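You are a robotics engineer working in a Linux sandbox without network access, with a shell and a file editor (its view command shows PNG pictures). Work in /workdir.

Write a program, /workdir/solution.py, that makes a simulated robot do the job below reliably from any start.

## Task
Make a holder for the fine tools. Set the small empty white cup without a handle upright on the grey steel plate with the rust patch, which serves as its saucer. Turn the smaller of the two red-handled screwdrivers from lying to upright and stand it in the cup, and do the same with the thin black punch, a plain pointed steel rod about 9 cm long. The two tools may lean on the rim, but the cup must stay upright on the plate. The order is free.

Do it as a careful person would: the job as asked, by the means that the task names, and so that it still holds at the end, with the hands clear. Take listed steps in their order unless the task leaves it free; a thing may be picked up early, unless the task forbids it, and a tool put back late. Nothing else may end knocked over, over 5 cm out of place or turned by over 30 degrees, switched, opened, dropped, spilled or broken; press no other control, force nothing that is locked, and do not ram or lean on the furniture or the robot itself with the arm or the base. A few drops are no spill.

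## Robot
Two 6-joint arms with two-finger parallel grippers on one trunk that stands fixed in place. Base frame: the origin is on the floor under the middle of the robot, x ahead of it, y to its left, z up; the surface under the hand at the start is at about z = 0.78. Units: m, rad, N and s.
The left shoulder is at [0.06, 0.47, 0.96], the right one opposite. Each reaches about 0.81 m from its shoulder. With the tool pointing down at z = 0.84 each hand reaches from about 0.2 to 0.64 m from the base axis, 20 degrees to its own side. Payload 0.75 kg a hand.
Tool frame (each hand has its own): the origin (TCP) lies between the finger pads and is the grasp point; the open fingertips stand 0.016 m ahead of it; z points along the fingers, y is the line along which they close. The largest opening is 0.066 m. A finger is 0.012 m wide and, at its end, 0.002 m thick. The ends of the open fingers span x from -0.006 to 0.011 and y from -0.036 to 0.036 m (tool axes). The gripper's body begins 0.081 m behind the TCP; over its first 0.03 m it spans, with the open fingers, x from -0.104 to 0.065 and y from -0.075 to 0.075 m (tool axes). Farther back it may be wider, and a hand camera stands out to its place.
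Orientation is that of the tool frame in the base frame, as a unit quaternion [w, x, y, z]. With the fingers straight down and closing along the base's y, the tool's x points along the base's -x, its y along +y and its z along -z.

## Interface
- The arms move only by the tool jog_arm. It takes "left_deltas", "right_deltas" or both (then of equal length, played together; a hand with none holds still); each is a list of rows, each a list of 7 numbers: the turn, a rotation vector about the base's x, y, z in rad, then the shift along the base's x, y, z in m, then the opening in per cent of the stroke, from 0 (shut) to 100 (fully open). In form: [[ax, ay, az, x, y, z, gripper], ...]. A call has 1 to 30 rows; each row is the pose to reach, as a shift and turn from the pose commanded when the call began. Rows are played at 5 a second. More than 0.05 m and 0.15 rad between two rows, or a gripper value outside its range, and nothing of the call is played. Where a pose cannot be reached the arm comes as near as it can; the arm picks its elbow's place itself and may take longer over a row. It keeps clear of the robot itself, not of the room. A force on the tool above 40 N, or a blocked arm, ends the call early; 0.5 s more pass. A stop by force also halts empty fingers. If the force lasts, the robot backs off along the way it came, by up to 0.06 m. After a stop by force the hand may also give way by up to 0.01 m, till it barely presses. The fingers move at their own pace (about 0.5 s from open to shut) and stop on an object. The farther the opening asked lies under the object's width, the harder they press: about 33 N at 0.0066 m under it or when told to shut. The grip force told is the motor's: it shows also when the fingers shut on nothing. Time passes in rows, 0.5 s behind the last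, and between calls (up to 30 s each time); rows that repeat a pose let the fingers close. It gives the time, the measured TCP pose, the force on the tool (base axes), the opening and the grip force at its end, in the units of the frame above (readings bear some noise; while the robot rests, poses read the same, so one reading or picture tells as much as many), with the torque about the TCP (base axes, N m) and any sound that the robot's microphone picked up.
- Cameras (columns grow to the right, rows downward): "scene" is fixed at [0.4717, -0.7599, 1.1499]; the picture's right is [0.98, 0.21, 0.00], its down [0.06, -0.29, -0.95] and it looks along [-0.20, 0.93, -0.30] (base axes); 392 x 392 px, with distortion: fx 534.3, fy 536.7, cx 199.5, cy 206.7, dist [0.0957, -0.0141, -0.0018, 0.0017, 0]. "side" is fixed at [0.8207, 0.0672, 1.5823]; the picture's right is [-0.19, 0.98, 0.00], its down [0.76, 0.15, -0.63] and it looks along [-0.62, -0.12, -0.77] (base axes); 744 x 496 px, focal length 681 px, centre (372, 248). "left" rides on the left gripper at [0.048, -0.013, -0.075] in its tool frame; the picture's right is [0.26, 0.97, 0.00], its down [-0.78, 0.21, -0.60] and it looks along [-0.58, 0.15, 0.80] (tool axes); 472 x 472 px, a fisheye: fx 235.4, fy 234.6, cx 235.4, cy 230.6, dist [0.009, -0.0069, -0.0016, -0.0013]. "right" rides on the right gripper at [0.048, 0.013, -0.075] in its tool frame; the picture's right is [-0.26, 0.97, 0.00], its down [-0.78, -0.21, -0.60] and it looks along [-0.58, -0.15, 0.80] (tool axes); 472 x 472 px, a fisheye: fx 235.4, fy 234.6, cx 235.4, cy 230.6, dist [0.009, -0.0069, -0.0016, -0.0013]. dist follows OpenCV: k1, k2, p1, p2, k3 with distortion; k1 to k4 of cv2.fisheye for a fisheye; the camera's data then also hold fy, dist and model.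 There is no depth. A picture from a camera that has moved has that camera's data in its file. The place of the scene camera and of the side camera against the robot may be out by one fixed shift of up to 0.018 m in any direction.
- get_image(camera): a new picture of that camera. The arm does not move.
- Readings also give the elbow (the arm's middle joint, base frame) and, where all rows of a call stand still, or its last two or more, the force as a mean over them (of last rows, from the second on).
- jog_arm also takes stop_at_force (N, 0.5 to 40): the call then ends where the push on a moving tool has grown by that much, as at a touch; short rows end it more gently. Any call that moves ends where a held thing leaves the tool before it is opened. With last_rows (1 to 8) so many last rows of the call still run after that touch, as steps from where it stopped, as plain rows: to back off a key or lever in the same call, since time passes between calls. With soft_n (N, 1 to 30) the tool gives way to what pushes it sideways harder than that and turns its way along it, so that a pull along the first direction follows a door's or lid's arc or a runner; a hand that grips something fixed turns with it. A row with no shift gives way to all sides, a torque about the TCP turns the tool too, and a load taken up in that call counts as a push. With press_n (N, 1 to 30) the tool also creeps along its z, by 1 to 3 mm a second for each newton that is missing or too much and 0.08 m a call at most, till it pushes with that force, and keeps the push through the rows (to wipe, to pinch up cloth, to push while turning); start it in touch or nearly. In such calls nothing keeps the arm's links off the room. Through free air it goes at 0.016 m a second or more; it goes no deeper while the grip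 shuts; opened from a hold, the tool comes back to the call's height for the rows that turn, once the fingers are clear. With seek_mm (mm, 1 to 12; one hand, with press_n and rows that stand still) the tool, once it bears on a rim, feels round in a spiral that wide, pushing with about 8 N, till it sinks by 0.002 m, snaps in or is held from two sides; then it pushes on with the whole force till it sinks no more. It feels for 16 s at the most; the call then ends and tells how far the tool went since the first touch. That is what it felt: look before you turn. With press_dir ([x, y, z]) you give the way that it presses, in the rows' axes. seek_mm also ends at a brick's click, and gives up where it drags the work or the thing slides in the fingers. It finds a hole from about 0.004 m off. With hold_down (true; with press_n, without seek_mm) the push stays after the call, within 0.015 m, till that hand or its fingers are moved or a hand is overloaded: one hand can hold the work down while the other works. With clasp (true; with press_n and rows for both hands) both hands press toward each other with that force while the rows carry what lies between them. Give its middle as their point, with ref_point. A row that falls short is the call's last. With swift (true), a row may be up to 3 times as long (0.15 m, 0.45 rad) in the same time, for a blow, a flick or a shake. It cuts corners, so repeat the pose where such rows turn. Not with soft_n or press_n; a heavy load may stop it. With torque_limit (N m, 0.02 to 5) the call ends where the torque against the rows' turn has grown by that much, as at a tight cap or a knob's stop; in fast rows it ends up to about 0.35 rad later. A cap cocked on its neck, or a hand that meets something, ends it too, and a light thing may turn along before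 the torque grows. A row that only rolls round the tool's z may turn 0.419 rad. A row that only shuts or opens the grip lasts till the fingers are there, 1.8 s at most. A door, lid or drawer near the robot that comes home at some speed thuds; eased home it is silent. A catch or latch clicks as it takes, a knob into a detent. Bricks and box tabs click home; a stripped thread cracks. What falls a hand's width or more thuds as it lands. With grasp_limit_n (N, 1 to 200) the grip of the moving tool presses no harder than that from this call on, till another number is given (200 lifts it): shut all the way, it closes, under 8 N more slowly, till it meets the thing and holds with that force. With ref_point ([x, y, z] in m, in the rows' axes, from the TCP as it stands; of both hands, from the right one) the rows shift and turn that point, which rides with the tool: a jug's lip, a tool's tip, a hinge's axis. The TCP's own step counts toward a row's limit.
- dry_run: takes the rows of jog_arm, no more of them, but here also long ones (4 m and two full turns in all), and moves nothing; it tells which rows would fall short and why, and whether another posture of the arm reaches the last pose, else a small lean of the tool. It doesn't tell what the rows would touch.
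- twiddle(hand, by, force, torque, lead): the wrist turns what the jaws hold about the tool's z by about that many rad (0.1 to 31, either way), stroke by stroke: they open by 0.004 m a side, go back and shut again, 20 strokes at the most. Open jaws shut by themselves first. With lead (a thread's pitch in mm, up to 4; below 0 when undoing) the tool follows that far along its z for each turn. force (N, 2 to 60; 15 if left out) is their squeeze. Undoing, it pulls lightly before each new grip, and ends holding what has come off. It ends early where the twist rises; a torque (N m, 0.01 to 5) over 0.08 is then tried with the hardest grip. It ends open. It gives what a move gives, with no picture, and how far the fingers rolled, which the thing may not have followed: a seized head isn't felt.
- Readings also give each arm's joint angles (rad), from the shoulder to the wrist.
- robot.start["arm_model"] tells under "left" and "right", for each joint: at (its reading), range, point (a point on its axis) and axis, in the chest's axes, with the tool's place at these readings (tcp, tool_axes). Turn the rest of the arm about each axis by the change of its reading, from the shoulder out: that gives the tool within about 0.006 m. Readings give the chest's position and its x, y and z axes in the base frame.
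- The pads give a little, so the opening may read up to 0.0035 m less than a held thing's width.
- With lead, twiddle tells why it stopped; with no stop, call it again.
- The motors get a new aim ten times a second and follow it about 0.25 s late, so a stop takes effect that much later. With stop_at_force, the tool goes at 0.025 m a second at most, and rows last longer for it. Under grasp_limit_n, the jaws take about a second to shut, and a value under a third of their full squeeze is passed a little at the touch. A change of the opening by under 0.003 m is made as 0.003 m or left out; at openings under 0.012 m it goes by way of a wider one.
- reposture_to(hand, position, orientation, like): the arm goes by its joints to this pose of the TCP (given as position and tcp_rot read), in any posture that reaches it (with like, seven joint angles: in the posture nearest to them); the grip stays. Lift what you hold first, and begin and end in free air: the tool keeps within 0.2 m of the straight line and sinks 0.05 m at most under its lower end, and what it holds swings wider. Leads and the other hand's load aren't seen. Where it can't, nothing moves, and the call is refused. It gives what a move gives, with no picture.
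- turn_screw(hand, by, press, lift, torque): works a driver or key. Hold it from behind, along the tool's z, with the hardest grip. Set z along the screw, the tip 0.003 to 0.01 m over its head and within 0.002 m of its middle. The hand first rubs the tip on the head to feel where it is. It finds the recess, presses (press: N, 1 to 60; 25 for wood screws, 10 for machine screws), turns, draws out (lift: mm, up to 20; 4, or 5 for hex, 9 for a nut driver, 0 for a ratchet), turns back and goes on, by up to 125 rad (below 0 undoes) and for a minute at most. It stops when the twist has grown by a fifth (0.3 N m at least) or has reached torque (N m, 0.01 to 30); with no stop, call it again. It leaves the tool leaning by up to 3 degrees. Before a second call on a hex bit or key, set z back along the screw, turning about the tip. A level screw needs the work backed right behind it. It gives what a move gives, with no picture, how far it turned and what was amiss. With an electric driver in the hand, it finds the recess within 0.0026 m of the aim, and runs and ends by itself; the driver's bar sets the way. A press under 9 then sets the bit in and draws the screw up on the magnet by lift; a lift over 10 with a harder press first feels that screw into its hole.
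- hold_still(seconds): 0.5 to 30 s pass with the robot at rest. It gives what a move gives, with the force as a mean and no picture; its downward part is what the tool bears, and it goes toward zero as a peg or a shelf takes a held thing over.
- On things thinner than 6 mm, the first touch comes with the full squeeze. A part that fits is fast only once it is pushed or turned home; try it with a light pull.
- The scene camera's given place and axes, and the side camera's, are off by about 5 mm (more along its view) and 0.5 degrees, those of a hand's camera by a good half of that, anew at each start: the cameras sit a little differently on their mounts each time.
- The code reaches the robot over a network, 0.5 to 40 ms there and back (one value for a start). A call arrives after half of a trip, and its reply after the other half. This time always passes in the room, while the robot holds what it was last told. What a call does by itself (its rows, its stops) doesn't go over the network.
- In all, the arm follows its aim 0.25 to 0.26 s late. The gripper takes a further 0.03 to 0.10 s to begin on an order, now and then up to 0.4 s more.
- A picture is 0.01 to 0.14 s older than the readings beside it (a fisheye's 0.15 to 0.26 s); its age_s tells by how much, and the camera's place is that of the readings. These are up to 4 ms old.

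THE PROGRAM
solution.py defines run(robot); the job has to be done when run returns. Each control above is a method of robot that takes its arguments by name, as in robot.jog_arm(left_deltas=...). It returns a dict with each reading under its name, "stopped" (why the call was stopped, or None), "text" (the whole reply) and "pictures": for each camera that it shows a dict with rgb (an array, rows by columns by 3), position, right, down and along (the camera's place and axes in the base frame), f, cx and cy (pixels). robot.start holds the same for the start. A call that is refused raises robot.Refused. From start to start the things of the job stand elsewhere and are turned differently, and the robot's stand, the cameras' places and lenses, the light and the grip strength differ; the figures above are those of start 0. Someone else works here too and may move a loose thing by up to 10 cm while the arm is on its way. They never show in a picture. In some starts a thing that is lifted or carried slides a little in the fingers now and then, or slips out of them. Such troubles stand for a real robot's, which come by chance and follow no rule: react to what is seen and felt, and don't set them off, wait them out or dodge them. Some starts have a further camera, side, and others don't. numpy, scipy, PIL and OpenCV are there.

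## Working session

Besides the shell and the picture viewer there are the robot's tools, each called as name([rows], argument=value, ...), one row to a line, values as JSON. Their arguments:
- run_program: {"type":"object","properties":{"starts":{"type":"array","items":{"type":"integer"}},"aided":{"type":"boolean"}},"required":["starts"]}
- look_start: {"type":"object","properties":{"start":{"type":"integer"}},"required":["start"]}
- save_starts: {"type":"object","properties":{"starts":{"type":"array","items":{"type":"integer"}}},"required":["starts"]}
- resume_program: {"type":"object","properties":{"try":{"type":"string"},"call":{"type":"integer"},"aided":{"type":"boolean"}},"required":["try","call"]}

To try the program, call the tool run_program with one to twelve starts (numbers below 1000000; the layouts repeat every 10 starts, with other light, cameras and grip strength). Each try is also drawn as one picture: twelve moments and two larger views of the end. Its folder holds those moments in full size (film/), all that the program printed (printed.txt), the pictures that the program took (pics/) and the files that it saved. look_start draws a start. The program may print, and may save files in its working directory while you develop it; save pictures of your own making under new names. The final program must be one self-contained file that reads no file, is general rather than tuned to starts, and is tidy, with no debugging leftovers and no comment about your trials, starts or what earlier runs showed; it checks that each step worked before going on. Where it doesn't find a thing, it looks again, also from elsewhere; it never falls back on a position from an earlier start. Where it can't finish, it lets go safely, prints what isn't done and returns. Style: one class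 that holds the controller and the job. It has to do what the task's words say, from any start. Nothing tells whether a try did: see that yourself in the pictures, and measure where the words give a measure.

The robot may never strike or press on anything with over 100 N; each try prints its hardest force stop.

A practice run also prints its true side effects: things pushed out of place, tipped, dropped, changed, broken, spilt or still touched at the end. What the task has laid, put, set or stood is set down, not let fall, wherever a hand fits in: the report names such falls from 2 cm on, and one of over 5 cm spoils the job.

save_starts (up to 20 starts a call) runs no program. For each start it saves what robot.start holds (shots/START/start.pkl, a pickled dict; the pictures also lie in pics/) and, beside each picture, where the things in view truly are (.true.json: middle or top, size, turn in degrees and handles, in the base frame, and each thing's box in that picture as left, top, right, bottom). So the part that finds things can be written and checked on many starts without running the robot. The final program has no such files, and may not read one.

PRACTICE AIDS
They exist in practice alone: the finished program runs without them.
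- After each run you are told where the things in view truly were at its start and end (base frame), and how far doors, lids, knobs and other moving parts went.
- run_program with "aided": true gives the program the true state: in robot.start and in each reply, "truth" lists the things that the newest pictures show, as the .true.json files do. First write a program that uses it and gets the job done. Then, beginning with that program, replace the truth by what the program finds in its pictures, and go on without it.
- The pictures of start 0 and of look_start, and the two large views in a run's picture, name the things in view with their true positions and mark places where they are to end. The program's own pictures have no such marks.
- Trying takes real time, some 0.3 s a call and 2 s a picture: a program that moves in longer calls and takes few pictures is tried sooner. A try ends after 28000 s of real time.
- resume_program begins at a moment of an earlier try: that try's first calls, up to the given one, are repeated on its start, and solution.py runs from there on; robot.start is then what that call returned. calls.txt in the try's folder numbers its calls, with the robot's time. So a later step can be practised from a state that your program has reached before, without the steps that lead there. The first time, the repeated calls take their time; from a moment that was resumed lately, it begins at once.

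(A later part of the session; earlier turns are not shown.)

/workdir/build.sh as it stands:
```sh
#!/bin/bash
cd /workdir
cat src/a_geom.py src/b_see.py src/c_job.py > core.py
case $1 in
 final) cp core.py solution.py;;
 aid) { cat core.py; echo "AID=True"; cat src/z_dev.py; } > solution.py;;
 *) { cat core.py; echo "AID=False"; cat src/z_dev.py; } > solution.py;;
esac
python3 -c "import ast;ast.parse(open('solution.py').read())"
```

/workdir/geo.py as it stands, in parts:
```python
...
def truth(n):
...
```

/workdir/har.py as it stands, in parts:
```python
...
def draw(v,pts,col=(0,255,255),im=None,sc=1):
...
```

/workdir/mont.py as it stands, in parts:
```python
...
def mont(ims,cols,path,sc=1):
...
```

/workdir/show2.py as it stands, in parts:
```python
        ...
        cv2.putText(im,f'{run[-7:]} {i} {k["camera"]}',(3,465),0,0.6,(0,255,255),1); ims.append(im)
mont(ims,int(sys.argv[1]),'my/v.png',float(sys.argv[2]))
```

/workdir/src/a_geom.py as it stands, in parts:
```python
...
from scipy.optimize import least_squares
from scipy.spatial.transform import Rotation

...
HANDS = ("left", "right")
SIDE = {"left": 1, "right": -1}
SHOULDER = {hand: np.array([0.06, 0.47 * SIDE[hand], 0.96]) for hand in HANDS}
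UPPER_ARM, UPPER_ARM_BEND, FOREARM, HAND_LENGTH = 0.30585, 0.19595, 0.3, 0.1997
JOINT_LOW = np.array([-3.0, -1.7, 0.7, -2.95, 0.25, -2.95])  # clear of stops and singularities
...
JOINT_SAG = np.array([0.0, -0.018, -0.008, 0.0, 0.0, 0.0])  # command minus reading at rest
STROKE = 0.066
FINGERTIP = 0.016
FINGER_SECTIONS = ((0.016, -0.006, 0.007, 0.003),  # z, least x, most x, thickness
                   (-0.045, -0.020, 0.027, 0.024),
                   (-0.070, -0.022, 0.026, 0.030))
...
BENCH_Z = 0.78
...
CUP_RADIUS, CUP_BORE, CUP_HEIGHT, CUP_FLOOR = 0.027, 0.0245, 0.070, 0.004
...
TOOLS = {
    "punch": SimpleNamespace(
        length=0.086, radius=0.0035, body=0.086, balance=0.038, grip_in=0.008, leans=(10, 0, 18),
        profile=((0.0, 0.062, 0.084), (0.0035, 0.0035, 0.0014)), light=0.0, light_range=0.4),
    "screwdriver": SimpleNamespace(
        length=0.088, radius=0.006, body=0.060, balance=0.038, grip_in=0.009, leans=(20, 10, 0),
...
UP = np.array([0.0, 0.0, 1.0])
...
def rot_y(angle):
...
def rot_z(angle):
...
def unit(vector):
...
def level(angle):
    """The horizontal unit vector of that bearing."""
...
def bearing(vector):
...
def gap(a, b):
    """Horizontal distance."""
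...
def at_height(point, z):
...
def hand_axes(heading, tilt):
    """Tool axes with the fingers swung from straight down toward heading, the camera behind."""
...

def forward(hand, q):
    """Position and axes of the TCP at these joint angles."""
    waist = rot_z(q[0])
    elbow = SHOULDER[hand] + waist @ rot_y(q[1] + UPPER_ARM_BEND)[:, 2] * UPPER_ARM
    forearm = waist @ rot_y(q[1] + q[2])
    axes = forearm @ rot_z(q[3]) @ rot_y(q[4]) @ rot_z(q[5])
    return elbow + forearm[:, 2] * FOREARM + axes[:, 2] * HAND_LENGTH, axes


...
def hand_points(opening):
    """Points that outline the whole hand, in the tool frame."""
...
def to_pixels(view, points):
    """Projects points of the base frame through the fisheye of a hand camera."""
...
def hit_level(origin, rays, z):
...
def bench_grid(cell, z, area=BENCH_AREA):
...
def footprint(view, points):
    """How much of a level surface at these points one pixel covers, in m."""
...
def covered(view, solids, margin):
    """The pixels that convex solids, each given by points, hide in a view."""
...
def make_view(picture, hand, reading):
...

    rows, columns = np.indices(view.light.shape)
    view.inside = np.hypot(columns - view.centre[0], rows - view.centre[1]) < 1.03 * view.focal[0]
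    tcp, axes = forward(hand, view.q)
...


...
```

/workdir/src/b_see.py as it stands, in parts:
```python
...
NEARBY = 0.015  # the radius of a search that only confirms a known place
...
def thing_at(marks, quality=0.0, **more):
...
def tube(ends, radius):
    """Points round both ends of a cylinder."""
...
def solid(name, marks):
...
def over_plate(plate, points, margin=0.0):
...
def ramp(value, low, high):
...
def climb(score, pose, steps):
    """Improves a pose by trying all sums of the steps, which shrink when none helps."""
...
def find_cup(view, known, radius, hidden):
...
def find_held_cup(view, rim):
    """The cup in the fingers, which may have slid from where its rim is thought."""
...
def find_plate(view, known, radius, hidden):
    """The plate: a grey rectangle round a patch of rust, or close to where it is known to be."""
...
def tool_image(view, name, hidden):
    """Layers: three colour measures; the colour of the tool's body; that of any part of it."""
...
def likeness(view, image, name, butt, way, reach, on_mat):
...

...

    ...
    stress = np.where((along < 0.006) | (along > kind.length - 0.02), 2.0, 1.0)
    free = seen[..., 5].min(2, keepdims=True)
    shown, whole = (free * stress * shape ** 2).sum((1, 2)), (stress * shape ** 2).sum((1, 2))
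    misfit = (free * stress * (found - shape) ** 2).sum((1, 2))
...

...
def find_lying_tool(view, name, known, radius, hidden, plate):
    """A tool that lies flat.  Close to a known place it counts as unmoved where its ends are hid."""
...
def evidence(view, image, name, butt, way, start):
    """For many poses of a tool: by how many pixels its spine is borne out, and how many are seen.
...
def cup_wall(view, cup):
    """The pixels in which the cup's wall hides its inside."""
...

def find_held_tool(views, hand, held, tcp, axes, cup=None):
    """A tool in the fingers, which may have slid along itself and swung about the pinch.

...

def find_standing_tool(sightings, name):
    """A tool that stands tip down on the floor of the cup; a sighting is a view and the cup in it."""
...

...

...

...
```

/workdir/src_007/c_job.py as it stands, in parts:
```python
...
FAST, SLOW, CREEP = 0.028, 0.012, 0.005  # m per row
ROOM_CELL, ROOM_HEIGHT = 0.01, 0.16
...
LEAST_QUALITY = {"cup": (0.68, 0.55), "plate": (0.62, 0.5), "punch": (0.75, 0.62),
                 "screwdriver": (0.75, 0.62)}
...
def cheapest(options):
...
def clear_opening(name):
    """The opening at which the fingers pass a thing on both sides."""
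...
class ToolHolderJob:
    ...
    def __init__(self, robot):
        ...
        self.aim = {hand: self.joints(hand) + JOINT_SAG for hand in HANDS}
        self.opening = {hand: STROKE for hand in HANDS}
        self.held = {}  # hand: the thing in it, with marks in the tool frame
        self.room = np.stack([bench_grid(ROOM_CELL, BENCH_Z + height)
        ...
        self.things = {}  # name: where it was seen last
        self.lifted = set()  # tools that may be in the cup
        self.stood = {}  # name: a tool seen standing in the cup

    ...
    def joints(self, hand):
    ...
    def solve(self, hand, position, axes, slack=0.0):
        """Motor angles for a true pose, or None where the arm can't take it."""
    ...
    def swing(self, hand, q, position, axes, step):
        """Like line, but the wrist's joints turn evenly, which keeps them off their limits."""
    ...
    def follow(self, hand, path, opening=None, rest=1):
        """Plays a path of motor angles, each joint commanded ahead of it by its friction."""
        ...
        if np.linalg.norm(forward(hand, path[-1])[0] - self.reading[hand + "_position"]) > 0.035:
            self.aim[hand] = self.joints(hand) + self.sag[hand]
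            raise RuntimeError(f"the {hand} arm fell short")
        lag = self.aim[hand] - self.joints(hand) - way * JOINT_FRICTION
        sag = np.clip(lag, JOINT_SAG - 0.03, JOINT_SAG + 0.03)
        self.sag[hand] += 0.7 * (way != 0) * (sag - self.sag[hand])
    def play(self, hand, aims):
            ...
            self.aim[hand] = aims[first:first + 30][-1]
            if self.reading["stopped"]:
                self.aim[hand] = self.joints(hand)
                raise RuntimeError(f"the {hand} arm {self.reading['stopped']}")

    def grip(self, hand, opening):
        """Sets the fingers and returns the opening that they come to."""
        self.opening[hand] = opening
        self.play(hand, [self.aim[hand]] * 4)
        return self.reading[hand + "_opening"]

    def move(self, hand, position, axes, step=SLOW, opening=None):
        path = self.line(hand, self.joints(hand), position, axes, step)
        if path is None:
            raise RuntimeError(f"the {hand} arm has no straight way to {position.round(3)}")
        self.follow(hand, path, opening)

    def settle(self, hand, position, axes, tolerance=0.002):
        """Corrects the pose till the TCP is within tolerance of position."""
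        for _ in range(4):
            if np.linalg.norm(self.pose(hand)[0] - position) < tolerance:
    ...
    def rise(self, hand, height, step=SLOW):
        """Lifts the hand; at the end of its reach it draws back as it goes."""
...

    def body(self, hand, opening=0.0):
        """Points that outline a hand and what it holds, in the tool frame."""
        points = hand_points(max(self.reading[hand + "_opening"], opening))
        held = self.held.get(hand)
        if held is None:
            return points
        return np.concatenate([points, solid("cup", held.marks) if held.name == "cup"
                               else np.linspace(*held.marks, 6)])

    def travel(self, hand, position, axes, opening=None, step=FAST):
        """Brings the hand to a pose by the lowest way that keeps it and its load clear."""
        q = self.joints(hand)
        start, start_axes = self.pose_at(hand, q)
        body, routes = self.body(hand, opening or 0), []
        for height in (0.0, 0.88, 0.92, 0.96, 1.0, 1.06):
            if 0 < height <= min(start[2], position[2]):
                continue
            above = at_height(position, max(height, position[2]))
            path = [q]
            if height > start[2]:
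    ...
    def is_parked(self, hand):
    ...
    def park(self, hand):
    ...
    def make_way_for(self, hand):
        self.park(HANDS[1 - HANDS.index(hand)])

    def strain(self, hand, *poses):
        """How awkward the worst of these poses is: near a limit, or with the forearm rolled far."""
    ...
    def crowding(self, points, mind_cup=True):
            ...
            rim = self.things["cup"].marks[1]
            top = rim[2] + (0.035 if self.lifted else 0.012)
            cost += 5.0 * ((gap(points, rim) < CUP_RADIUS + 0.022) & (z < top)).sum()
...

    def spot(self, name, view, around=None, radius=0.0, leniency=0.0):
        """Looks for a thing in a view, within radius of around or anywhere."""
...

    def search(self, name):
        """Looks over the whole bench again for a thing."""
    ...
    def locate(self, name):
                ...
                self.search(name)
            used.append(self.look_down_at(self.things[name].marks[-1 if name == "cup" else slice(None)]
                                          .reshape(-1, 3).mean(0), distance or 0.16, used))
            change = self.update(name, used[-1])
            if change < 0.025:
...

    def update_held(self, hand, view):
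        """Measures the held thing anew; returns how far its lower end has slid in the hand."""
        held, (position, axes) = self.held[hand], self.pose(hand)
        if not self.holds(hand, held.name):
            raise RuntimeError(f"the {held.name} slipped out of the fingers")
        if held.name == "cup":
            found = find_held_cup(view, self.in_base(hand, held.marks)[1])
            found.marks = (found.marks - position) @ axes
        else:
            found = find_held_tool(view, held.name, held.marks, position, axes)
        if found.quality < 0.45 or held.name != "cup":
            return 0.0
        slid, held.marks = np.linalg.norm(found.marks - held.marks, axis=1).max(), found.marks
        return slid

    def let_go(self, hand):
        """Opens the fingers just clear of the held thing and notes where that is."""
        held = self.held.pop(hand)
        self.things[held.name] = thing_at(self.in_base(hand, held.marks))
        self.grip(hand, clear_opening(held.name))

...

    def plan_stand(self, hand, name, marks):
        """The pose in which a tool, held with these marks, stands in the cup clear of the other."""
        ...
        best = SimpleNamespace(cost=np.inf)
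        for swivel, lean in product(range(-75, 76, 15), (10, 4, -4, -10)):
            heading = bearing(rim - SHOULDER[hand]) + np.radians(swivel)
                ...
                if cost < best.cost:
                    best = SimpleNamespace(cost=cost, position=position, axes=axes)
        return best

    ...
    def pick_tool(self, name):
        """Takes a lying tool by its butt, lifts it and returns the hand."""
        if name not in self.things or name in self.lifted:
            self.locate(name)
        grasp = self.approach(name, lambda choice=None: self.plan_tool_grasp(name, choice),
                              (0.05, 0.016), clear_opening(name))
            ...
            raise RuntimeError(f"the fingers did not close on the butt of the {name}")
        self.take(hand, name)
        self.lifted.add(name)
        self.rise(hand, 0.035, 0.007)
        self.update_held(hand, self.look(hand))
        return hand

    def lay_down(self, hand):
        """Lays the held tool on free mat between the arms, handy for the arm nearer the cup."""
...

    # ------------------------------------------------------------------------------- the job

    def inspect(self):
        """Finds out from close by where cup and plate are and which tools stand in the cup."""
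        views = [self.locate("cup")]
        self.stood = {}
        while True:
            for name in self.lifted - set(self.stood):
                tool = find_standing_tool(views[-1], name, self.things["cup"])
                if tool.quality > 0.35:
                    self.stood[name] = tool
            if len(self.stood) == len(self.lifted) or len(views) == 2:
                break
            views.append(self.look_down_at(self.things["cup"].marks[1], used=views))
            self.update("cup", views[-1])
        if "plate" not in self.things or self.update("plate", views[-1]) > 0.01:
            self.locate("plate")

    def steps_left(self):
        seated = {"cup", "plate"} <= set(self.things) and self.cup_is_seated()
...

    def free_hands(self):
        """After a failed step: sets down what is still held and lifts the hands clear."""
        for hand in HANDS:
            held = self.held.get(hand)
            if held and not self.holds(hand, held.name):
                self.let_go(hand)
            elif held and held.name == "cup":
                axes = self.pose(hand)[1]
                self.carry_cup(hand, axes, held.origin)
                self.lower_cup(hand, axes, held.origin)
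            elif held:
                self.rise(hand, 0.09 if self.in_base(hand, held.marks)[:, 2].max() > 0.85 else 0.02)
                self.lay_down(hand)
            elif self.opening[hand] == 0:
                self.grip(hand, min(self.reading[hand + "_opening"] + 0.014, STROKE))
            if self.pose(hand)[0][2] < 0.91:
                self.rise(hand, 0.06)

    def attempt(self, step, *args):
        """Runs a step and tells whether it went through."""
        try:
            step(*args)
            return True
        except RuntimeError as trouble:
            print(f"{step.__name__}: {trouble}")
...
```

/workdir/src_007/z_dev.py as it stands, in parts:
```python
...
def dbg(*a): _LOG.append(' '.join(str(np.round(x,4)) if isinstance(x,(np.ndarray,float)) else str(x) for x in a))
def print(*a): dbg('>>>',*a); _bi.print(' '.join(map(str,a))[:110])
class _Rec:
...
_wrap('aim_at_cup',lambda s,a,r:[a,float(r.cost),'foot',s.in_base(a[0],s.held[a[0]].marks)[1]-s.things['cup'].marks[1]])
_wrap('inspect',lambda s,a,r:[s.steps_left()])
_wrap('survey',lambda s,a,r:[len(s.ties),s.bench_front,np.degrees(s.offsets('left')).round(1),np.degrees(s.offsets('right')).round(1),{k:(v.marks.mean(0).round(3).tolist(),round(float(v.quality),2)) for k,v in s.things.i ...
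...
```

```bash
cd /workdir && python3 - <<'E'
s=open('src/b_see.py').read()
i=s.index('def find_held_tool'); j=s.index('def find_standing_tool')
s=s[:i]+'''def find_held_tool(view, held, tcp, axes, cup):
    """A tool in the fingers, seen from the side: it may have slid and swung about the pinch.

    Its marks, as given and as returned, are in the tool frame.  The third number of a pose takes
    up the small error between the hands.  The cup is given if the tool reaches into it."""
    way, image = unit(held.marks[1] - held.marks[0]), tool_image(view, held.name, ())
    overhang = (PINCH - held.marks[0]) @ way
    if cup is not None:
        image[..., -1] *= ~cup_wall(view, cup)

    def butt_and_way(poses):
        swung = Rotation.from_rotvec(poses[:, 1:2] * [0, -1, 0]).apply(way)
        return held.marks[0] + overhang * way + (poses[:, :1] - overhang) * swung, swung

    def weigh(poses):
        butt, swung = butt_and_way(poses)
        butt = butt + poses[:, 2:] * np.cross(way, [0, 1, 0])
        return evidence(view, image, held.name, tcp + butt @ axes.T, swung @ axes.T,
                        overhang + 0.01)

    def score(poses, _):
        # Slide and swing mostly go the way of gravity.
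        return weigh(poses)[0] - np.maximum(poses * (500, 4, 400), -poses * (2000, 12, 400)).sum(1)

    seeds = np.array(list(product((0, 0.005, 0.01), np.radians(np.arange(-20, 100, 2)),
                                  np.arange(-0.006, 0.007, 0.002))))
    pose = climb(score, seeds[score(seeds, None).argmax()], np.diag([0.002, 0.03, 0.002]))[1]
    (butt,), (swung,) = butt_and_way(pose[None])
    (found,), (seen,) = weigh(pose[None])
    return thing_at([butt, butt + TOOLS[held.name].length * swung], found / max(seen, 15))


'''+s[j:]
open('src/b_see.py','w').write(s)

s=open('src/a_geom.py').read()
s=s.replace("""FINGERTIP = 0.016
""","""FINGERTIP = 0.016
PINCH = np.array([0.0, 0.0, 0.012])  # where the fingertips hold a tool
""")
s=s.replace("""    view.inside = np.hypot(columns""","""    inside = np.hypot(columns""").replace("view.inside","inside")
s=s.replace('''def forward(hand, q):
    """Position and axes of the TCP at these joint angles."""
    waist = rot_z(q[0])
    elbow = SHOULDER[hand] + waist @ rot_y(q[1] + UPPER_ARM_BEND)[:, 2] * UPPER_ARM
    forearm = waist @ rot_y(q[1] + q[2])
    axes = forearm @ rot_z(q[3]) @ rot_y(q[4]) @ rot_z(q[5])
    return elbow + forearm[:, 2] * FOREARM + axes[:, 2] * HAND_LENGTH, axes
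''','''def elbow_at(hand, q):
    return SHOULDER[hand] + rot_z(q[0]) @ rot_y(q[1] + UPPER_ARM_BEND)[:, 2] * UPPER_ARM


def forward(hand, q):
    """Position and axes of the TCP at these joint angles."""
    forearm = rot_z(q[0]) @ rot_y(q[1] + q[2])
    axes = forearm @ rot_z(q[3]) @ rot_y(q[4]) @ rot_z(q[5])
    return elbow_at(hand, q) + forearm[:, 2] * FOREARM + axes[:, 2] * HAND_LENGTH, axes
''')
s=s.replace('''SIDE = {"left": 1, "right": -1}
''','''SIDE = {"left": 1, "right": -1}
OTHER = {"left": "right", "right": "left"}
''')
s=s.replace("from scipy.spatial.transform import Rotation","from scipy.spatial import KDTree\nfrom scipy.spatial.transform import Rotation")
open('src/a_geom.py','w').write(s)

s=open('src/c_job.py').read()
def rep(a,b,n=1):
    global s
    assert s.count(a)>=1,a
    s=s.replace(a,b)
def between(a,b,new):
    global s
    i=s.index(a); j=s.index(b,i); s=s[:i]+new+s[j:]
rep('''        self.opening = {hand: STROKE for hand in HANDS}
''','''        self.adrift = set()  # hands whose commanded pose a stop has changed
        self.opening = {hand: STROKE for hand in HANDS}
''')
rep('''        self.lifted = set()  # tools that may be in the cup
''','''        self.offered = set()  # tools that were over the cup and may be in it
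''')
rep("0.035 if self.lifted else 0.012","0.03 if self.stood else 0.012")
rep('''            self.aim[hand] = self.joints(hand) + self.sag[hand]
            raise RuntimeError(f"the {hand} arm fell short")
''','''            self.aim[hand] = self.joints(hand) + self.sag[hand]
            self.adrift.add(hand)
            raise RuntimeError(f"the {hand} arm fell short")
''')
rep('''            if self.reading["stopped"]:
                self.aim[hand] = self.joints(hand)
                raise RuntimeError(f"the {hand} arm {self.reading['stopped']}")
''','''            if self.reading["stopped"]:
                self.aim = {each: self.joints(each) for each in HANDS}
                self.adrift = set(HANDS)
                raise RuntimeError(f"the {hand} arm {self.reading['stopped']}")

    def regain(self, hand):
        """Commands the present pose outright, so that the commanded pose is known again."""
        self.sag[hand] = JOINT_SAG.copy()
        aim = self.joints(hand) + JOINT_SAG
        position, axes = forward(hand, aim)
        try:
            self.reading = self.robot.reposture_to(
                hand=hand, position=position.tolist(), like=self.reading[hand + "_joint angles"],
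                orientation=np.roll(Rotation.from_matrix(axes).as_quat(), 1).tolist())
        except self.robot.Refused:
            return
        self.aim[hand] = aim
        self.adrift.discard(hand)
''')
between("    def body(self","    def travel(",'''    def body(self, hand, opening=0.0):
        """Points that outline a hand and what it holds, in the tool frame.  A tool may swing."""
        points = hand_points(max(self.reading[hand + "_opening"], opening))
        held = self.held.get(hand)
        if held is None:
            return points
        if held.name == "cup":
            return np.concatenate([points, solid("cup", held.marks)])
        rod = np.linspace(PINCH, held.marks[1], 4)[1:] - PINCH
        return np.concatenate([points] + [PINCH + rod @ rot_y(angle) for angle in (0, 0.5, 1.0)])

    def arm_points(self, hand, position, axes):
        """Points that outline a hand at a pose, and its forearm."""
        q = self.solve(hand, position, axes, slack=0.5)
        forearm = tube([position - HAND_LENGTH * axes[:, 2], elbow_at(hand, q)], 0.03)
        forearm = np.linspace(*np.split(forearm[::4], 2), 7).reshape(-1, 3)
        return np.concatenate([hand_points(self.opening[hand]) @ axes.T + position, forearm])

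''')
rep("self.park(HANDS[1 - HANDS.index(hand)])","self.park(OTHER[hand])")
between("    def spot(","    def search(",'''    def spot(self, name, view, known=None, radius=0.0, leniency=0.0):
        """Looks for a thing in a view, within radius of where it was known, or anywhere."""
        hidden = [solid(held.name, self.in_base(hand, held.marks))
                  for hand, held in self.held.items()]
        if name != "cup" and "cup" in self.things:
            hidden.append(solid("cup", self.things["cup"].marks))
        if name == "cup":
            thing = find_cup(view, known, radius, hidden)
        elif name == "plate":
            thing = find_plate(view, known, radius, hidden)
        else:
            thing = find_lying_tool(view, name, known, radius, hidden, self.things.get("plate"))
        least = LEAST_QUALITY[name][radius == NEARBY] - leniency
        return thing if thing and thing.quality > least else None

    def update(self, name, view):
        """Measures a thing anew in a view; returns how far it has moved, inf if it isn't seen."""
        old = self.things[name]
        near, new = self.spot(name, view, old, NEARBY), self.spot(name, view, old, 0.15)
        if near and (new is None or new.quality < near.quality + 0.1):
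            new = near
        if new is None:
            return np.inf
        self.things[name] = new
        if name == "plate":
            self.note_clear(over_plate(new, self.room))
        return np.linalg.norm(new.marks - old.marks, axis=1).max()

    def vantage(self, hand, target, sight, tilts, distances, penalty):
        """The handiest pose in which the camera sees target along sight (tool frame)."""
        body, now, options = hand_points(STROKE), self.joints(hand), []
        for swivel, (i, tilt), (j, distance) in product(range(-90, 91, 15), enumerate(tilts),
                                                        enumerate(distances)):
            axes = hand_axes(bearing(target - SHOULDER[hand]) + np.radians(swivel),
                             np.radians(tilt))
            camera = target - distance * axes @ unit(np.array(sight))
            position = camera - axes @ self.mount[hand]
            cost = self.strain(hand, (position, axes)) + 0.6 * (i + j) + self.is_parked(hand)
            if cost < np.inf:
                cost += self.crowding(body @ axes.T + position) + penalty(camera, position, axes)
                cost += 0.3 * np.abs(self.solve(hand, position, axes) - now).max()
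            options.append(SimpleNamespace(cost=cost, hand=hand, position=position, axes=axes))
        return cheapest(options)

    def look_down_at(self, target, distance=0.16, used=()):
        """Takes a close picture of a place from above, from another side than the used views."""
        def sameness(camera, *_):
            return sum(8 * ramp(np.linalg.norm(unit(camera - target) - unit(view.position - target)),
                                0.5, 0) for view in used)

        pose = cheapest(self.vantage(hand, target, (-0.13, 0, 1), (8, 18, -2, 30, 45),
                                     distance + np.array([0, 0.04, 0.1]), sameness)
                        for hand in HANDS)
        if pose.cost == np.inf:
            raise RuntimeError(f"no hand gets a view of {target.round(3)}")
        self.make_way_for(pose.hand)
        self.travel(pose.hand, pose.position, pose.axes, STROKE)
        return self.look(pose.hand)

''')
rep('''            used.append(self.look_down_at(self.things[name].marks[-1 if name == "cup" else slice(None)]
                                          .reshape(-1, 3).mean(0), distance or 0.16, used))
''','''            marks = self.things[name].marks
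            target = at_height(marks.mean(0), marks[:, 2].max())
            used.append(self.look_down_at(target, distance or 0.16, used))
''')
between("    def update_held(","    def let_go(",'''    def update_held(self, hand, view):
        """Measures the held thing anew; returns how far it has slid, inf if it isn't made out."""
        held, (position, axes) = self.held[hand], self.pose(hand)
        if not self.holds(hand, held.name):
            raise RuntimeError(f"the {held.name} slipped out of the fingers")
        marks = self.in_base(hand, held.marks)
        if held.name == "cup":
            found = find_held_cup(view, marks[1])
            found.marks = (found.marks - position) @ axes
        else:
            cup = self.things["cup"]
            found = find_held_tool(view, held, position, axes,
                                   cup if marks[1, 2] < cup.marks[1, 2] else None)
        if found.quality < (0.45 if held.name == "cup" else 0.25):
            return np.inf
        slid, held.marks = np.linalg.norm(found.marks - held.marks, axis=1).max(), found.marks
        return slid

''')
rep('''        self.things[held.name] = thing_at(self.in_base(hand, held.marks))
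''','''        self.things[held.name] = thing_at(self.in_base(hand, held.marks), quality=0.0)
''')
rep('''    def plan_stand(self, hand, name, marks):''','''    def plan_stand(self, hand, name, marks, swivels=range(-75, 76, 15)):''')
rep("in product(range(-75, 76, 15), (10, 4, -4, -10)):","in product(swivels, (10, 4, -4, -10)):")
rep("best = SimpleNamespace(cost=cost, position=position, axes=axes)\n","best = SimpleNamespace(cost=cost, position=position, axes=axes, swivel=swivel)\n")
rep('''        if name not in self.things or name in self.lifted:
            self.locate(name)
''','''        if name not in self.things or self.things[name].quality == 0:
            self.locate(name)
        self.offered.discard(name)
''')
rep('''        self.take(hand, name)
        self.lifted.add(name)
        self.rise(hand, 0.035, 0.007)
        self.update_held(hand, self.look(hand))
        return hand
''','''        self.take(hand, name)
        self.rise(hand, 0.035, 0.007)
        return hand
''')
between("    def lay_down(","    # ------------------------------------------------------------------------------- the job",'''    def free_place(self, name):
        """The middle of a free stretch of mat that both arms reach."""
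        places, free = bench_grid(ROOM_CELL, BENCH_Z), self.seen_mat.copy()
        for other, thing in self.things.items():
            if other != name:
                free &= gap(places, thing.marks.mean(0)) > (0.045 if other in TOOLS else 0.07)
        room = ROOM_CELL * cv2.distanceTransform(free.astype(np.uint8), cv2.DIST_L2, 5)
        merit = np.minimum(room, 0.06) - 0.1 * gap(places, (self.bench_front + 0.08, 0.03, 0))
        return places[np.unravel_index(merit.argmax(), merit.shape)]

    def lay_down(self, hand):
        """Lays the held tool on free mat, handy for the arm nearer the cup.

        The hand comes down on an arc round the tip's place: however the tool has swung, its tip
        lands there and it is turned flat."""
        held = self.held[hand]
        place, length = self.free_place(held.name), np.linalg.norm(held.marks[1] - PINCH)
        cup = self.things["cup"].marks[0] if "cup" in self.things else place + level(0.0)
        handy = unit(at_height(min(SHOULDER.values(), key=lambda at: gap(at, cup)) - place, 0))
        way = unit(held.marks[1] - held.marks[0])
        lean = np.clip(np.arctan2(way[2], way[0]), 0, 0.35)
        body, options = hand_points(clear_opening(held.name)), []
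        for heading in np.radians(np.arange(0, 360, 15)):
            axes, flat = hand_axes(heading, -lean), -level(heading)
            tip = at_height(place + length / 2 * flat - axes @ PINCH,
                            BENCH_Z - (body @ axes[2]).min())
            arc = [tip + length * (np.sin(slope) * UP - np.cos(slope) * flat)
                   for slope in np.linspace(1.4, 0, 15)]
            cost = self.strain(hand, (arc[0], axes), (arc[-1], axes)) - 2 * handy @ flat
            cost += sum(self.crowding(body @ axes.T + position) for position in arc[::7]) / 2
            options.append(SimpleNamespace(cost=cost, arc=arc, axes=axes))
        plan = cheapest(options)
        self.make_way_for(hand)
        self.travel(hand, plan.arc[0], plan.axes)
        path = [self.solve(hand, position, plan.axes, slack=0.1) for position in plan.arc[1:]]
        self.follow(hand, [q for q in path if q is not None])
        self.let_go(hand)
        self.things[held.name] = thing_at([place + end * length * plan.axes[:, 0]
                                           for end in (-0.5, 0.5)], quality=0.0)
        self.offered.discard(held.name)
        self.rise(hand, 0.05)

    def watch(self, hand, stand, used):
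        """Brings the other hand to where it sees the cup and the tool over it from the side."""
        rim, watcher = self.things["cup"].marks[1], OTHER[hand]
        busy = KDTree(np.concatenate([
            self.arm_points(hand, stand.position + height * UP, stand.axes)
            for height in (0.0, 0.05, 0.11)]))
        tool = rim + np.linspace(0.02, 0.09, 8)[:, None] * UP

        def penalty(camera, position, axes):
            room = busy.query(self.arm_points(watcher, position, axes))[0].min()
            behind = hit_level(camera, tool - camera, BENCH_Z)
            cells = np.round((behind - self.room[0, 0, 0])[:, :2] / ROOM_CELL).astype(int)
            on_mat = self.seen_mat[tuple(np.clip(cells, 0, np.array(self.seen_mat.shape) - 1).T)]
            return ((np.inf if room < 0.035 else 6 * ramp(room, 0.065, 0.035)) - 2 * on_mat.mean()
                    - 6 * abs(unit(at_height(camera - rim, 0)) @ stand.axes[:, 1])
                    + sum(8 * ramp(np.linalg.norm(camera - view.position), 0.1, 0) for view in used))

        pose = self.vantage(watcher, rim + 0.03 * UP, (-0.25, 0, 1), (30, 20, 40, 50),
                            (0.22, 0.25, 0.28, 0.32), penalty)
        if pose.cost == np.inf:
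            raise RuntimeError(f"the {watcher} hand gets no view of the cup")
        self.travel(watcher, pose.position, pose.axes, STROKE)

    def hover(self, hand, name, swivels=range(-75, 76, 15)):
        """Holds the tool upright over the cup; returns the pose in which it will stand there."""
        stand = self.plan_stand(hand, name, self.held[hand].marks, swivels)
        if stand.cost > 25:
            raise RuntimeError(f"the {hand} hand can't stand the {name} as it holds it")
        above = stand.position + (CUP_HEIGHT + (0.026 if self.stood else 0.012)) * UP
        self.offered.add(name)
        self.travel(hand, above, stand.axes)
        self.settle(hand, above, stand.axes)
        return stand

    def aim_at_cup(self, hand, name):
        """Corrects the hover by side views till they confirm both cup and tool."""
        stand, used = self.hover(hand, name), []
        self.watch(hand, stand, used)
        for _ in range(6):
            self.look(hand)
            view = self.look(OTHER[hand])
            slid, moved = self.update_held(hand, view), self.update("cup", view)
            if moved < np.inf and not self.cup_is_seated():
                raise RuntimeError("the cup is not where it was on the plate")
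            change = max(slid, moved)
            if change < 0.004:
                return stand
            if change < 0.015:
                stand = self.hover(hand, name, [stand.swivel])
                continue
            self.make_way_for(hand)
            if change < np.inf:
                stand = self.hover(hand, name)
            elif len(used) < 2:
                used.append(view)
            else:
                break
            self.watch(hand, stand, used)
        raise RuntimeError(f"the {name} was not seen at rest over the cup")

    def stand_tool(self, name):
        hand = self.pick_tool(name)
        stand = self.aim_at_cup(hand, name)
        for height in (CUP_HEIGHT - 0.02, 0.0):
            self.move(hand, stand.position + height * UP, stand.axes, CREEP)
            view = self.look(OTHER[hand])
            if self.update("cup", view) > 0.008 or self.update_held(hand, view) == np.inf:
                raise RuntimeError(f"the {name} was not seen to go into the cup")
            tip, (base, rim) = self.in_base(hand, self.held[hand].marks[1]), self.things["cup"].marks
            if gap(tip, rim) > CUP_BORE or tip[2] > base[2] + CUP_FLOOR + height + 0.012:
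                raise RuntimeError(f"the {name} did not go into the cup")
        self.let_go(hand)
        self.move(hand, stand.position + 0.02 * UP - 0.03 * stand.axes[:, 2], stand.axes, CREEP)
        self.rise(hand, 0.035)

''')
between("    def inspect(","    def steps_left(",'''    def inspect(self):
        """Finds out from close by where cup and plate are and which tools stand in the cup."""
        views = [self.locate("cup")]
        sightings, self.stood = [(views[0], self.things["cup"])], {}
        if "plate" not in self.things or self.update("plate", views[0]) > 0.01:
            self.locate("plate")
        while len(self.stood) < len(self.offered) and len(views) < 3:
            views.append(self.look_down_at(self.things["cup"].marks[1], used=views))
            if self.update("cup", views[-1]) > 0.01:
                raise RuntimeError("the cup did not stay in its place")
            sightings.append((views[-1], self.things["cup"]))
            tools = {name: find_standing_tool(sightings, name) for name in self.offered}
            self.stood = {name: tool for name, tool in tools.items() if tool.quality > 0.35}

''')
between("    def free_hands(","    def attempt(",'''    def free_hands(self):
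        """After a failed step: lifts the hands clear and sets down what is still held."""
        for hand in HANDS:
            held = self.held.get(hand)
            if held and not self.holds(hand, held.name):
                self.let_go(hand)
            elif not held and self.opening[hand] == 0:
                self.grip(hand, min(self.reading[hand + "_opening"] + 0.014, STROKE))
            height = self.pose(hand)[0][2]
            if hand not in self.held and height < 0.91:
                self.rise(hand, 0.06)
            elif held and held.name in self.offered and height < 0.97:
                self.rise(hand, 0.98 - height)
            if hand in self.adrift:
                self.regain(hand)
        for hand, held in list(self.held.items()):
            if held.name == "cup":
                axes = self.pose(hand)[1]
                self.carry_cup(hand, axes, held.origin)
                self.lower_cup(hand, axes, held.origin)
            else:
                self.lay_down(hand)

''')
open('src/c_job.py','w').write(s)
s=open('src/z_dev.py').read()
s=s.replace("_wrap('inspect'","_wrap('regain',lambda s,a,r:[a,s.adrift,(s.joints(a[0])-s.aim[a[0]]).round(3)])\n_wrap('hover',lambda s,a,r:[a,r.swivel,float(r.cost),'tilt',float(np.degrees(np.arccos(-r.axes[2,2])).round())])\n_wrap('inspect'")
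s=s.replace("dbg('>>>',*a); _bi.print(' '.join(map(str,a))[:110])","dbg('>>>',*a); _bi.print(' '.join(map(str,a))[:80])")
open('src/z_dev.py','w').write(s)
E
./build.sh dev
cat > t15.py <<'E'
# lying tool tracking at close range: near vs far
from har import *
import re,sys
for run in sys.argv[1:]:
    L=open(f'runs/{run}/dbg.txt').read().split('\n'); items=[]
    for j,l in enumerate(L):
        m=re.match(r'(\d+) update (punch|screwdriver)',l)
        if m: items.append((int(m[1]),m[2]))
    V={v.call:v for v in views(run,{c for c,_ in items})}; old={}
    for c,name in items:
        v=V[c]; tr=np.array(v.truth[name]['centre'])
        far=find_lying_tool(v,name,thing_at([tr]),0.15,[],None)
        near=find_lying_tool(v,name,old[name],NEARBY,[],None) if name in old else None
        use=near if near and near.quality>0.62 and (far is None or far.quality<near.quality+0.1) else far
        old[name]=use
        f=lambda t: 'None' if t is None else '%.2f %s'%(t.quality,((t.marks.mean(0)-tr)[:2]*1000).round(1))
        print(run[-7:],c,name[:5],'z %.3f'%v.tcp[2],'near',f(near),'far',f(far),'yaw %.0f'%np.degrees(bearing(use.marks[1]-use.marks[0])))
E
python3 t15.py 007_start14 007_start6 007_start9
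```

```text
start14 45 punch z 0.846 near None far 0.92 [2.7 2. ] yaw 162
start14 48 punch z 0.809 near 0.71 [-2.8  4.5] far 0.85 [-3.6  4.6] yaw -18
start14 51 punch z 0.847 near 0.77 [3.4 1.8] far 0.94 [2.6 2.1] yaw 162
start14 53 punch z 0.849 near 0.92 [2.7 2.5] far 0.92 [2.7 2.5] yaw 162
start14 56 punch z 0.814 near 0.78 [0.1 2.8] far 0.86 [-1.6  3.7] yaw 162
start14 59 punch z 0.846 near 0.89 [1.4 2.4] far 0.91 [3.2 1.8] yaw 162
start14 61 punch z 0.848 near 0.90 [2.1 2.5] far 0.90 [2.3 2.4] yaw 162
start14 64 punch z 0.814 near 0.79 [2.  2.3] far 0.85 [8.  0.3] yaw 162
start14 70 punch z 0.847 near 0.91 [2.4 2.2] far 0.92 [2.7 2.1] yaw 162
start14 72 punch z 0.842 near 0.93 [2.5 2.3] far 0.93 [2.3 2.4] yaw 162
start14 75 punch z 0.816 near 0.85 [2.4 2.2] far 0.90 [4.3 1.6] yaw 163
start14 85 punch z 0.797 near 0.95 [2.2 2.5] far 0.95 [0.4 3.1] yaw 161
start14 102 screw z 0.841 near None far 0.94 [3.  3.4] yaw 52
start14 105 screw z 0.811 near 0.94 [2.8 3.6] far 0.94 [2.8 2.9] yaw 53
start14 110 screw z 0.797 near 0.94 [3.  3.4] far 0.94 [2.9 3.5] yaw 53
_start6 46 punch z 0.844 near None far 0.97 [1.4 1. ] yaw -65
_start6 49 punch z 0.813 near 0.97 [1.  0.8] far 0.98 [0.9 1.2] yaw -65
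_start6 56 punch z 0.798 near 0.97 [0.9 0.7] far 0.97 [1.  0.5] yaw -65
_start6 65 screw z 0.851 near None far 0.93 [1.6 1.5] yaw 53
_start6 68 screw z 0.814 near 0.91 [2.1 1.2] far 0.91 [2.1 1.6] yaw 53
_start6 77 screw z 0.797 near 0.84 [2.  1.3] far 0.85 [2.5 2.3] yaw 52
_start9 46 punch z 0.847 near None far 0.94 [-2.8  0.2] yaw 86
_start9 49 punch z 0.815 near 0.95 [-2.6  0.2] far 0.97 [-2.8 -1.9] yaw 86
_start9 56 punch z 0.796 near 0.96 [-2.6 -1.4] far 0.97 [-2.6 -2.1] yaw 85
_start9 74 screw z 0.843 near None far 0.92 [-2.1 -3.3] yaw 53
_start9 77 screw z 0.811 near 0.92 [-1.9 -3.5] far 0.91 [-2.  -3.7] yaw 51
_start9 82 screw z 0.797 near 0.86 [-1.6 -2.9] far 0.87 [-1.9 -2.7] yaw 51
```

```bash
cd /workdir && cat > t16.py <<'E'
# true/false qualities of lying tools over all views before they are taken; false = best fit with the true one hidden
from har import *
import sys
from multiprocessing import Pool
def one(run):
    out=[]
    V=[v for v in views(run) if v.call<=18]
    for v in V:
        for name in TOOLS:
            if name not in v.truth: continue
            tr=np.array(v.truth[name]['centre'])
            f=find_lying_tool(v,name,None,0.0,[],None)
            if f is None: continue
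            ok=gap(f.marks.mean(0),tr)<0.02
            out.append((name,ok,f.quality,run,v.call,f.marks.mean(0)[:2].round(2).tolist()))
            if ok:
                f=find_lying_tool(v,name,None,0.0,[tube(f.marks,0.012)],None)
                if f: out.append((name,False,f.quality,run,v.call,f.marks.mean(0)[:2].round(2).tolist()))
    return out
if __name__=='__main__':
    cv2.setNumThreads(1)
    R=sum(Pool(2).map(one,[r for r in sorted(os.listdir('runs')) if r.startswith(tuple(sys.argv[1:]))]),[])
    for name in TOOLS:
        T=np.array([r[2] for r in R if r[0]==name and r[1]]); F=sorted([r for r in R if r[0]==name and not r[1]],key=lambda r:-r[2])
        print(name,'true n',len(T),np.percentile(T,[5,25,50,75,95]).round(2)); print('  false',[(round(float(r[2]),2),r[3][-7:],r[4],r[5]) for r in F[:7]])
E
OMP_NUM_THREADS=1 python3 t16.py 006 007
python3 - <<'E'
s=open('/workdir/src/b_see.py').read()
a='''    free = seen[..., 5].min(2, keepdims=True)
'''
b='''    blended = (seen[..., 4] - found)[:, :, len(across) // 2, None]
    free = seen[..., 5].min(2, keepdims=True) * (1 - 0.8 * blended)
'''
assert a in s
open('/workdir/src/b_see.py','w').write(s.replace(a,b))
E
./build.sh dev; OMP_NUM_THREADS=1 python3 t16.py 006 007; python3 t15.py 007_start14 | head -12
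```

```text
punch true n 42 [0.74 0.89 0.93 0.94 0.96]
  false [(0.91, '_start8', 16, [0.58, -0.35]), (0.87, '_start7', 16, [0.54, -0.29]), (0.87, 'start14', 12, [0.64, -0.33]), (0.85, '_start8', 12, [0.58, -0.36]), (0.85, '_start8', 5, [0.49, 0.07]), (0.84, 'start13', 12, [0.59, -0.35]), (0.83, 'start13', 14, [0.44, 0.14])]
screwdriver true n 36 [0.91 0.93 0.95 0.96 0.97]
  false [(0.93, 'start11', 7, [0.39, 0.16]), (0.92, '_start9', 9, [0.39, 0.16]), (0.86, 'start14', 3, [0.42, 0.19]), (0.84, '_start6', 3, [0.37, 0.19]), (0.82, '_start7', 7, [0.39, 0.16]), (0.8, '_start0', 7, [0.38, 0.14]), (0.8, '_start8', 3, [0.37, 0.18])]
punch true n 39 [0.79 0.92 0.93 0.95 0.96]
  false [(0.91, '_start8', 16, [0.58, -0.35]), (0.87, '_start7', 16, [0.54, -0.29]), (0.87, '_start8', 12, [0.58, -0.35]), (0.87, 'start13', 14, [0.26, -0.16]), (0.87, '_start8', 5, [0.49, 0.07]), (0.85, 'start12', 14, [0.3, -0.16]), (0.83, 'start14', 14, [0.31, -0.16])]
screwdriver true n 37 [0.88 0.93 0.95 0.96 0.97]
  false [(0.93, 'start11', 7, [0.39, 0.16]), (0.93, '_start9', 9, [0.39, 0.16]), (0.86, 'start14', 3, [0.42, 0.19]), (0.84, '_start6', 3, [0.37, 0.19]), (0.83, '_start7', 7, [0.39, 0.16]), (0.83, '_start8', 16, [0.39, 0.11]), (0.81, '_start6', 16, [0.39, 0.11])]
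start14 45 punch z 0.846 near None far 0.94 [2.3 2. ] yaw 162
start14 48 punch z 0.809 near 0.81 [1.  2.9] far 0.88 [0.2 3.2] yaw 164
start14 51 punch z 0.847 near 0.96 [1.2 2.5] far 0.96 [1.2 2.5] yaw 162
start14 53 punch z 0.849 near 0.93 [1.9 2.7] far 0.94 [2.1 2.5] yaw 162
start14 56 punch z 0.814 near 0.82 [-0.1  3.1] far 0.88 [-0.5  3. ] yaw 161
start14 59 punch z 0.846 near 0.93 [1.4 2.4] far 0.95 [1.5 2.4] yaw 162
start14 61 punch z 0.848 near 0.93 [2.1 2.5] far 0.94 [2.3 2.4] yaw 162
start14 64 punch z 0.814 near 0.83 [1.6 2.4] far 0.89 [8.2 0.2] yaw 162
start14 70 punch z 0.847 near 0.94 [2.  2.2] far 0.94 [1.9 2.2] yaw 162
start14 72 punch z 0.842 near 0.94 [1.6 2.4] far 0.95 [1.7 2.4] yaw 162
start14 75 punch z 0.816 near 0.87 [0.7 2.7] far 0.91 [4.3 1.6] yaw 163
start14 85 punch z 0.797 near 0.96 [0.4 3.1] far 0.96 [0.4 3.2] yaw 161
```

```bash
cd /workdir && cat > t17.py <<'E'
from har import *
import sys
ims=[]
for a in sys.argv[1:]:
    run,c,name=a.split(':'); v=views(run,{int(c)})[0]
    tr=np.array(v.truth[name]['centre']); f=find_lying_tool(v,name,None,0.0,[],None); hid=[]
    if gap(f.marks.mean(0),tr)<0.02: hid=[tube(f.marks,0.012)]; f=find_lying_tool(v,name,None,0.0,hid,None)
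    im=cv2.resize(np.ascontiguousarray(v.rgb[...,::-1]),None,fx=3,fy=3,interpolation=cv2.INTER_CUBIC)
    fr=cv2.resize(v.free*~covered(v,hid,3),None,fx=3,fy=3); im[...,0]=np.where(fr>0.5,im[...,0],im[...,0]//2+100)
    im=draw(v,np.linspace(*f.marks,4),im=im,sc=3)
    u=(to_pixels(v,f.marks.mean(0))*3).astype(int).clip(180,472*3-180)
    im=im[u[1]-180:u[1]+180,u[0]-180:u[0]+180].copy(); cv2.putText(im,f'{a[-22:]} {f.quality:.2f} {len(hid)} fp{1000*footprint(v,f.marks[0]):.1f}',(2,15),0,0.5,(0,255,255),1); ims.append(im)
mont(ims,4,'my/v.png',1)
E
python3 t17.py 007_start8:16:punch 007_start7:16:punch 007_start8:5:punch 007_start13:14:punch 007_start11:7:screwdriver 007_start14:3:screwdriver 007_start6:3:screwdriver 007_start8:16:screwdriver
```

```text
(no output)
```

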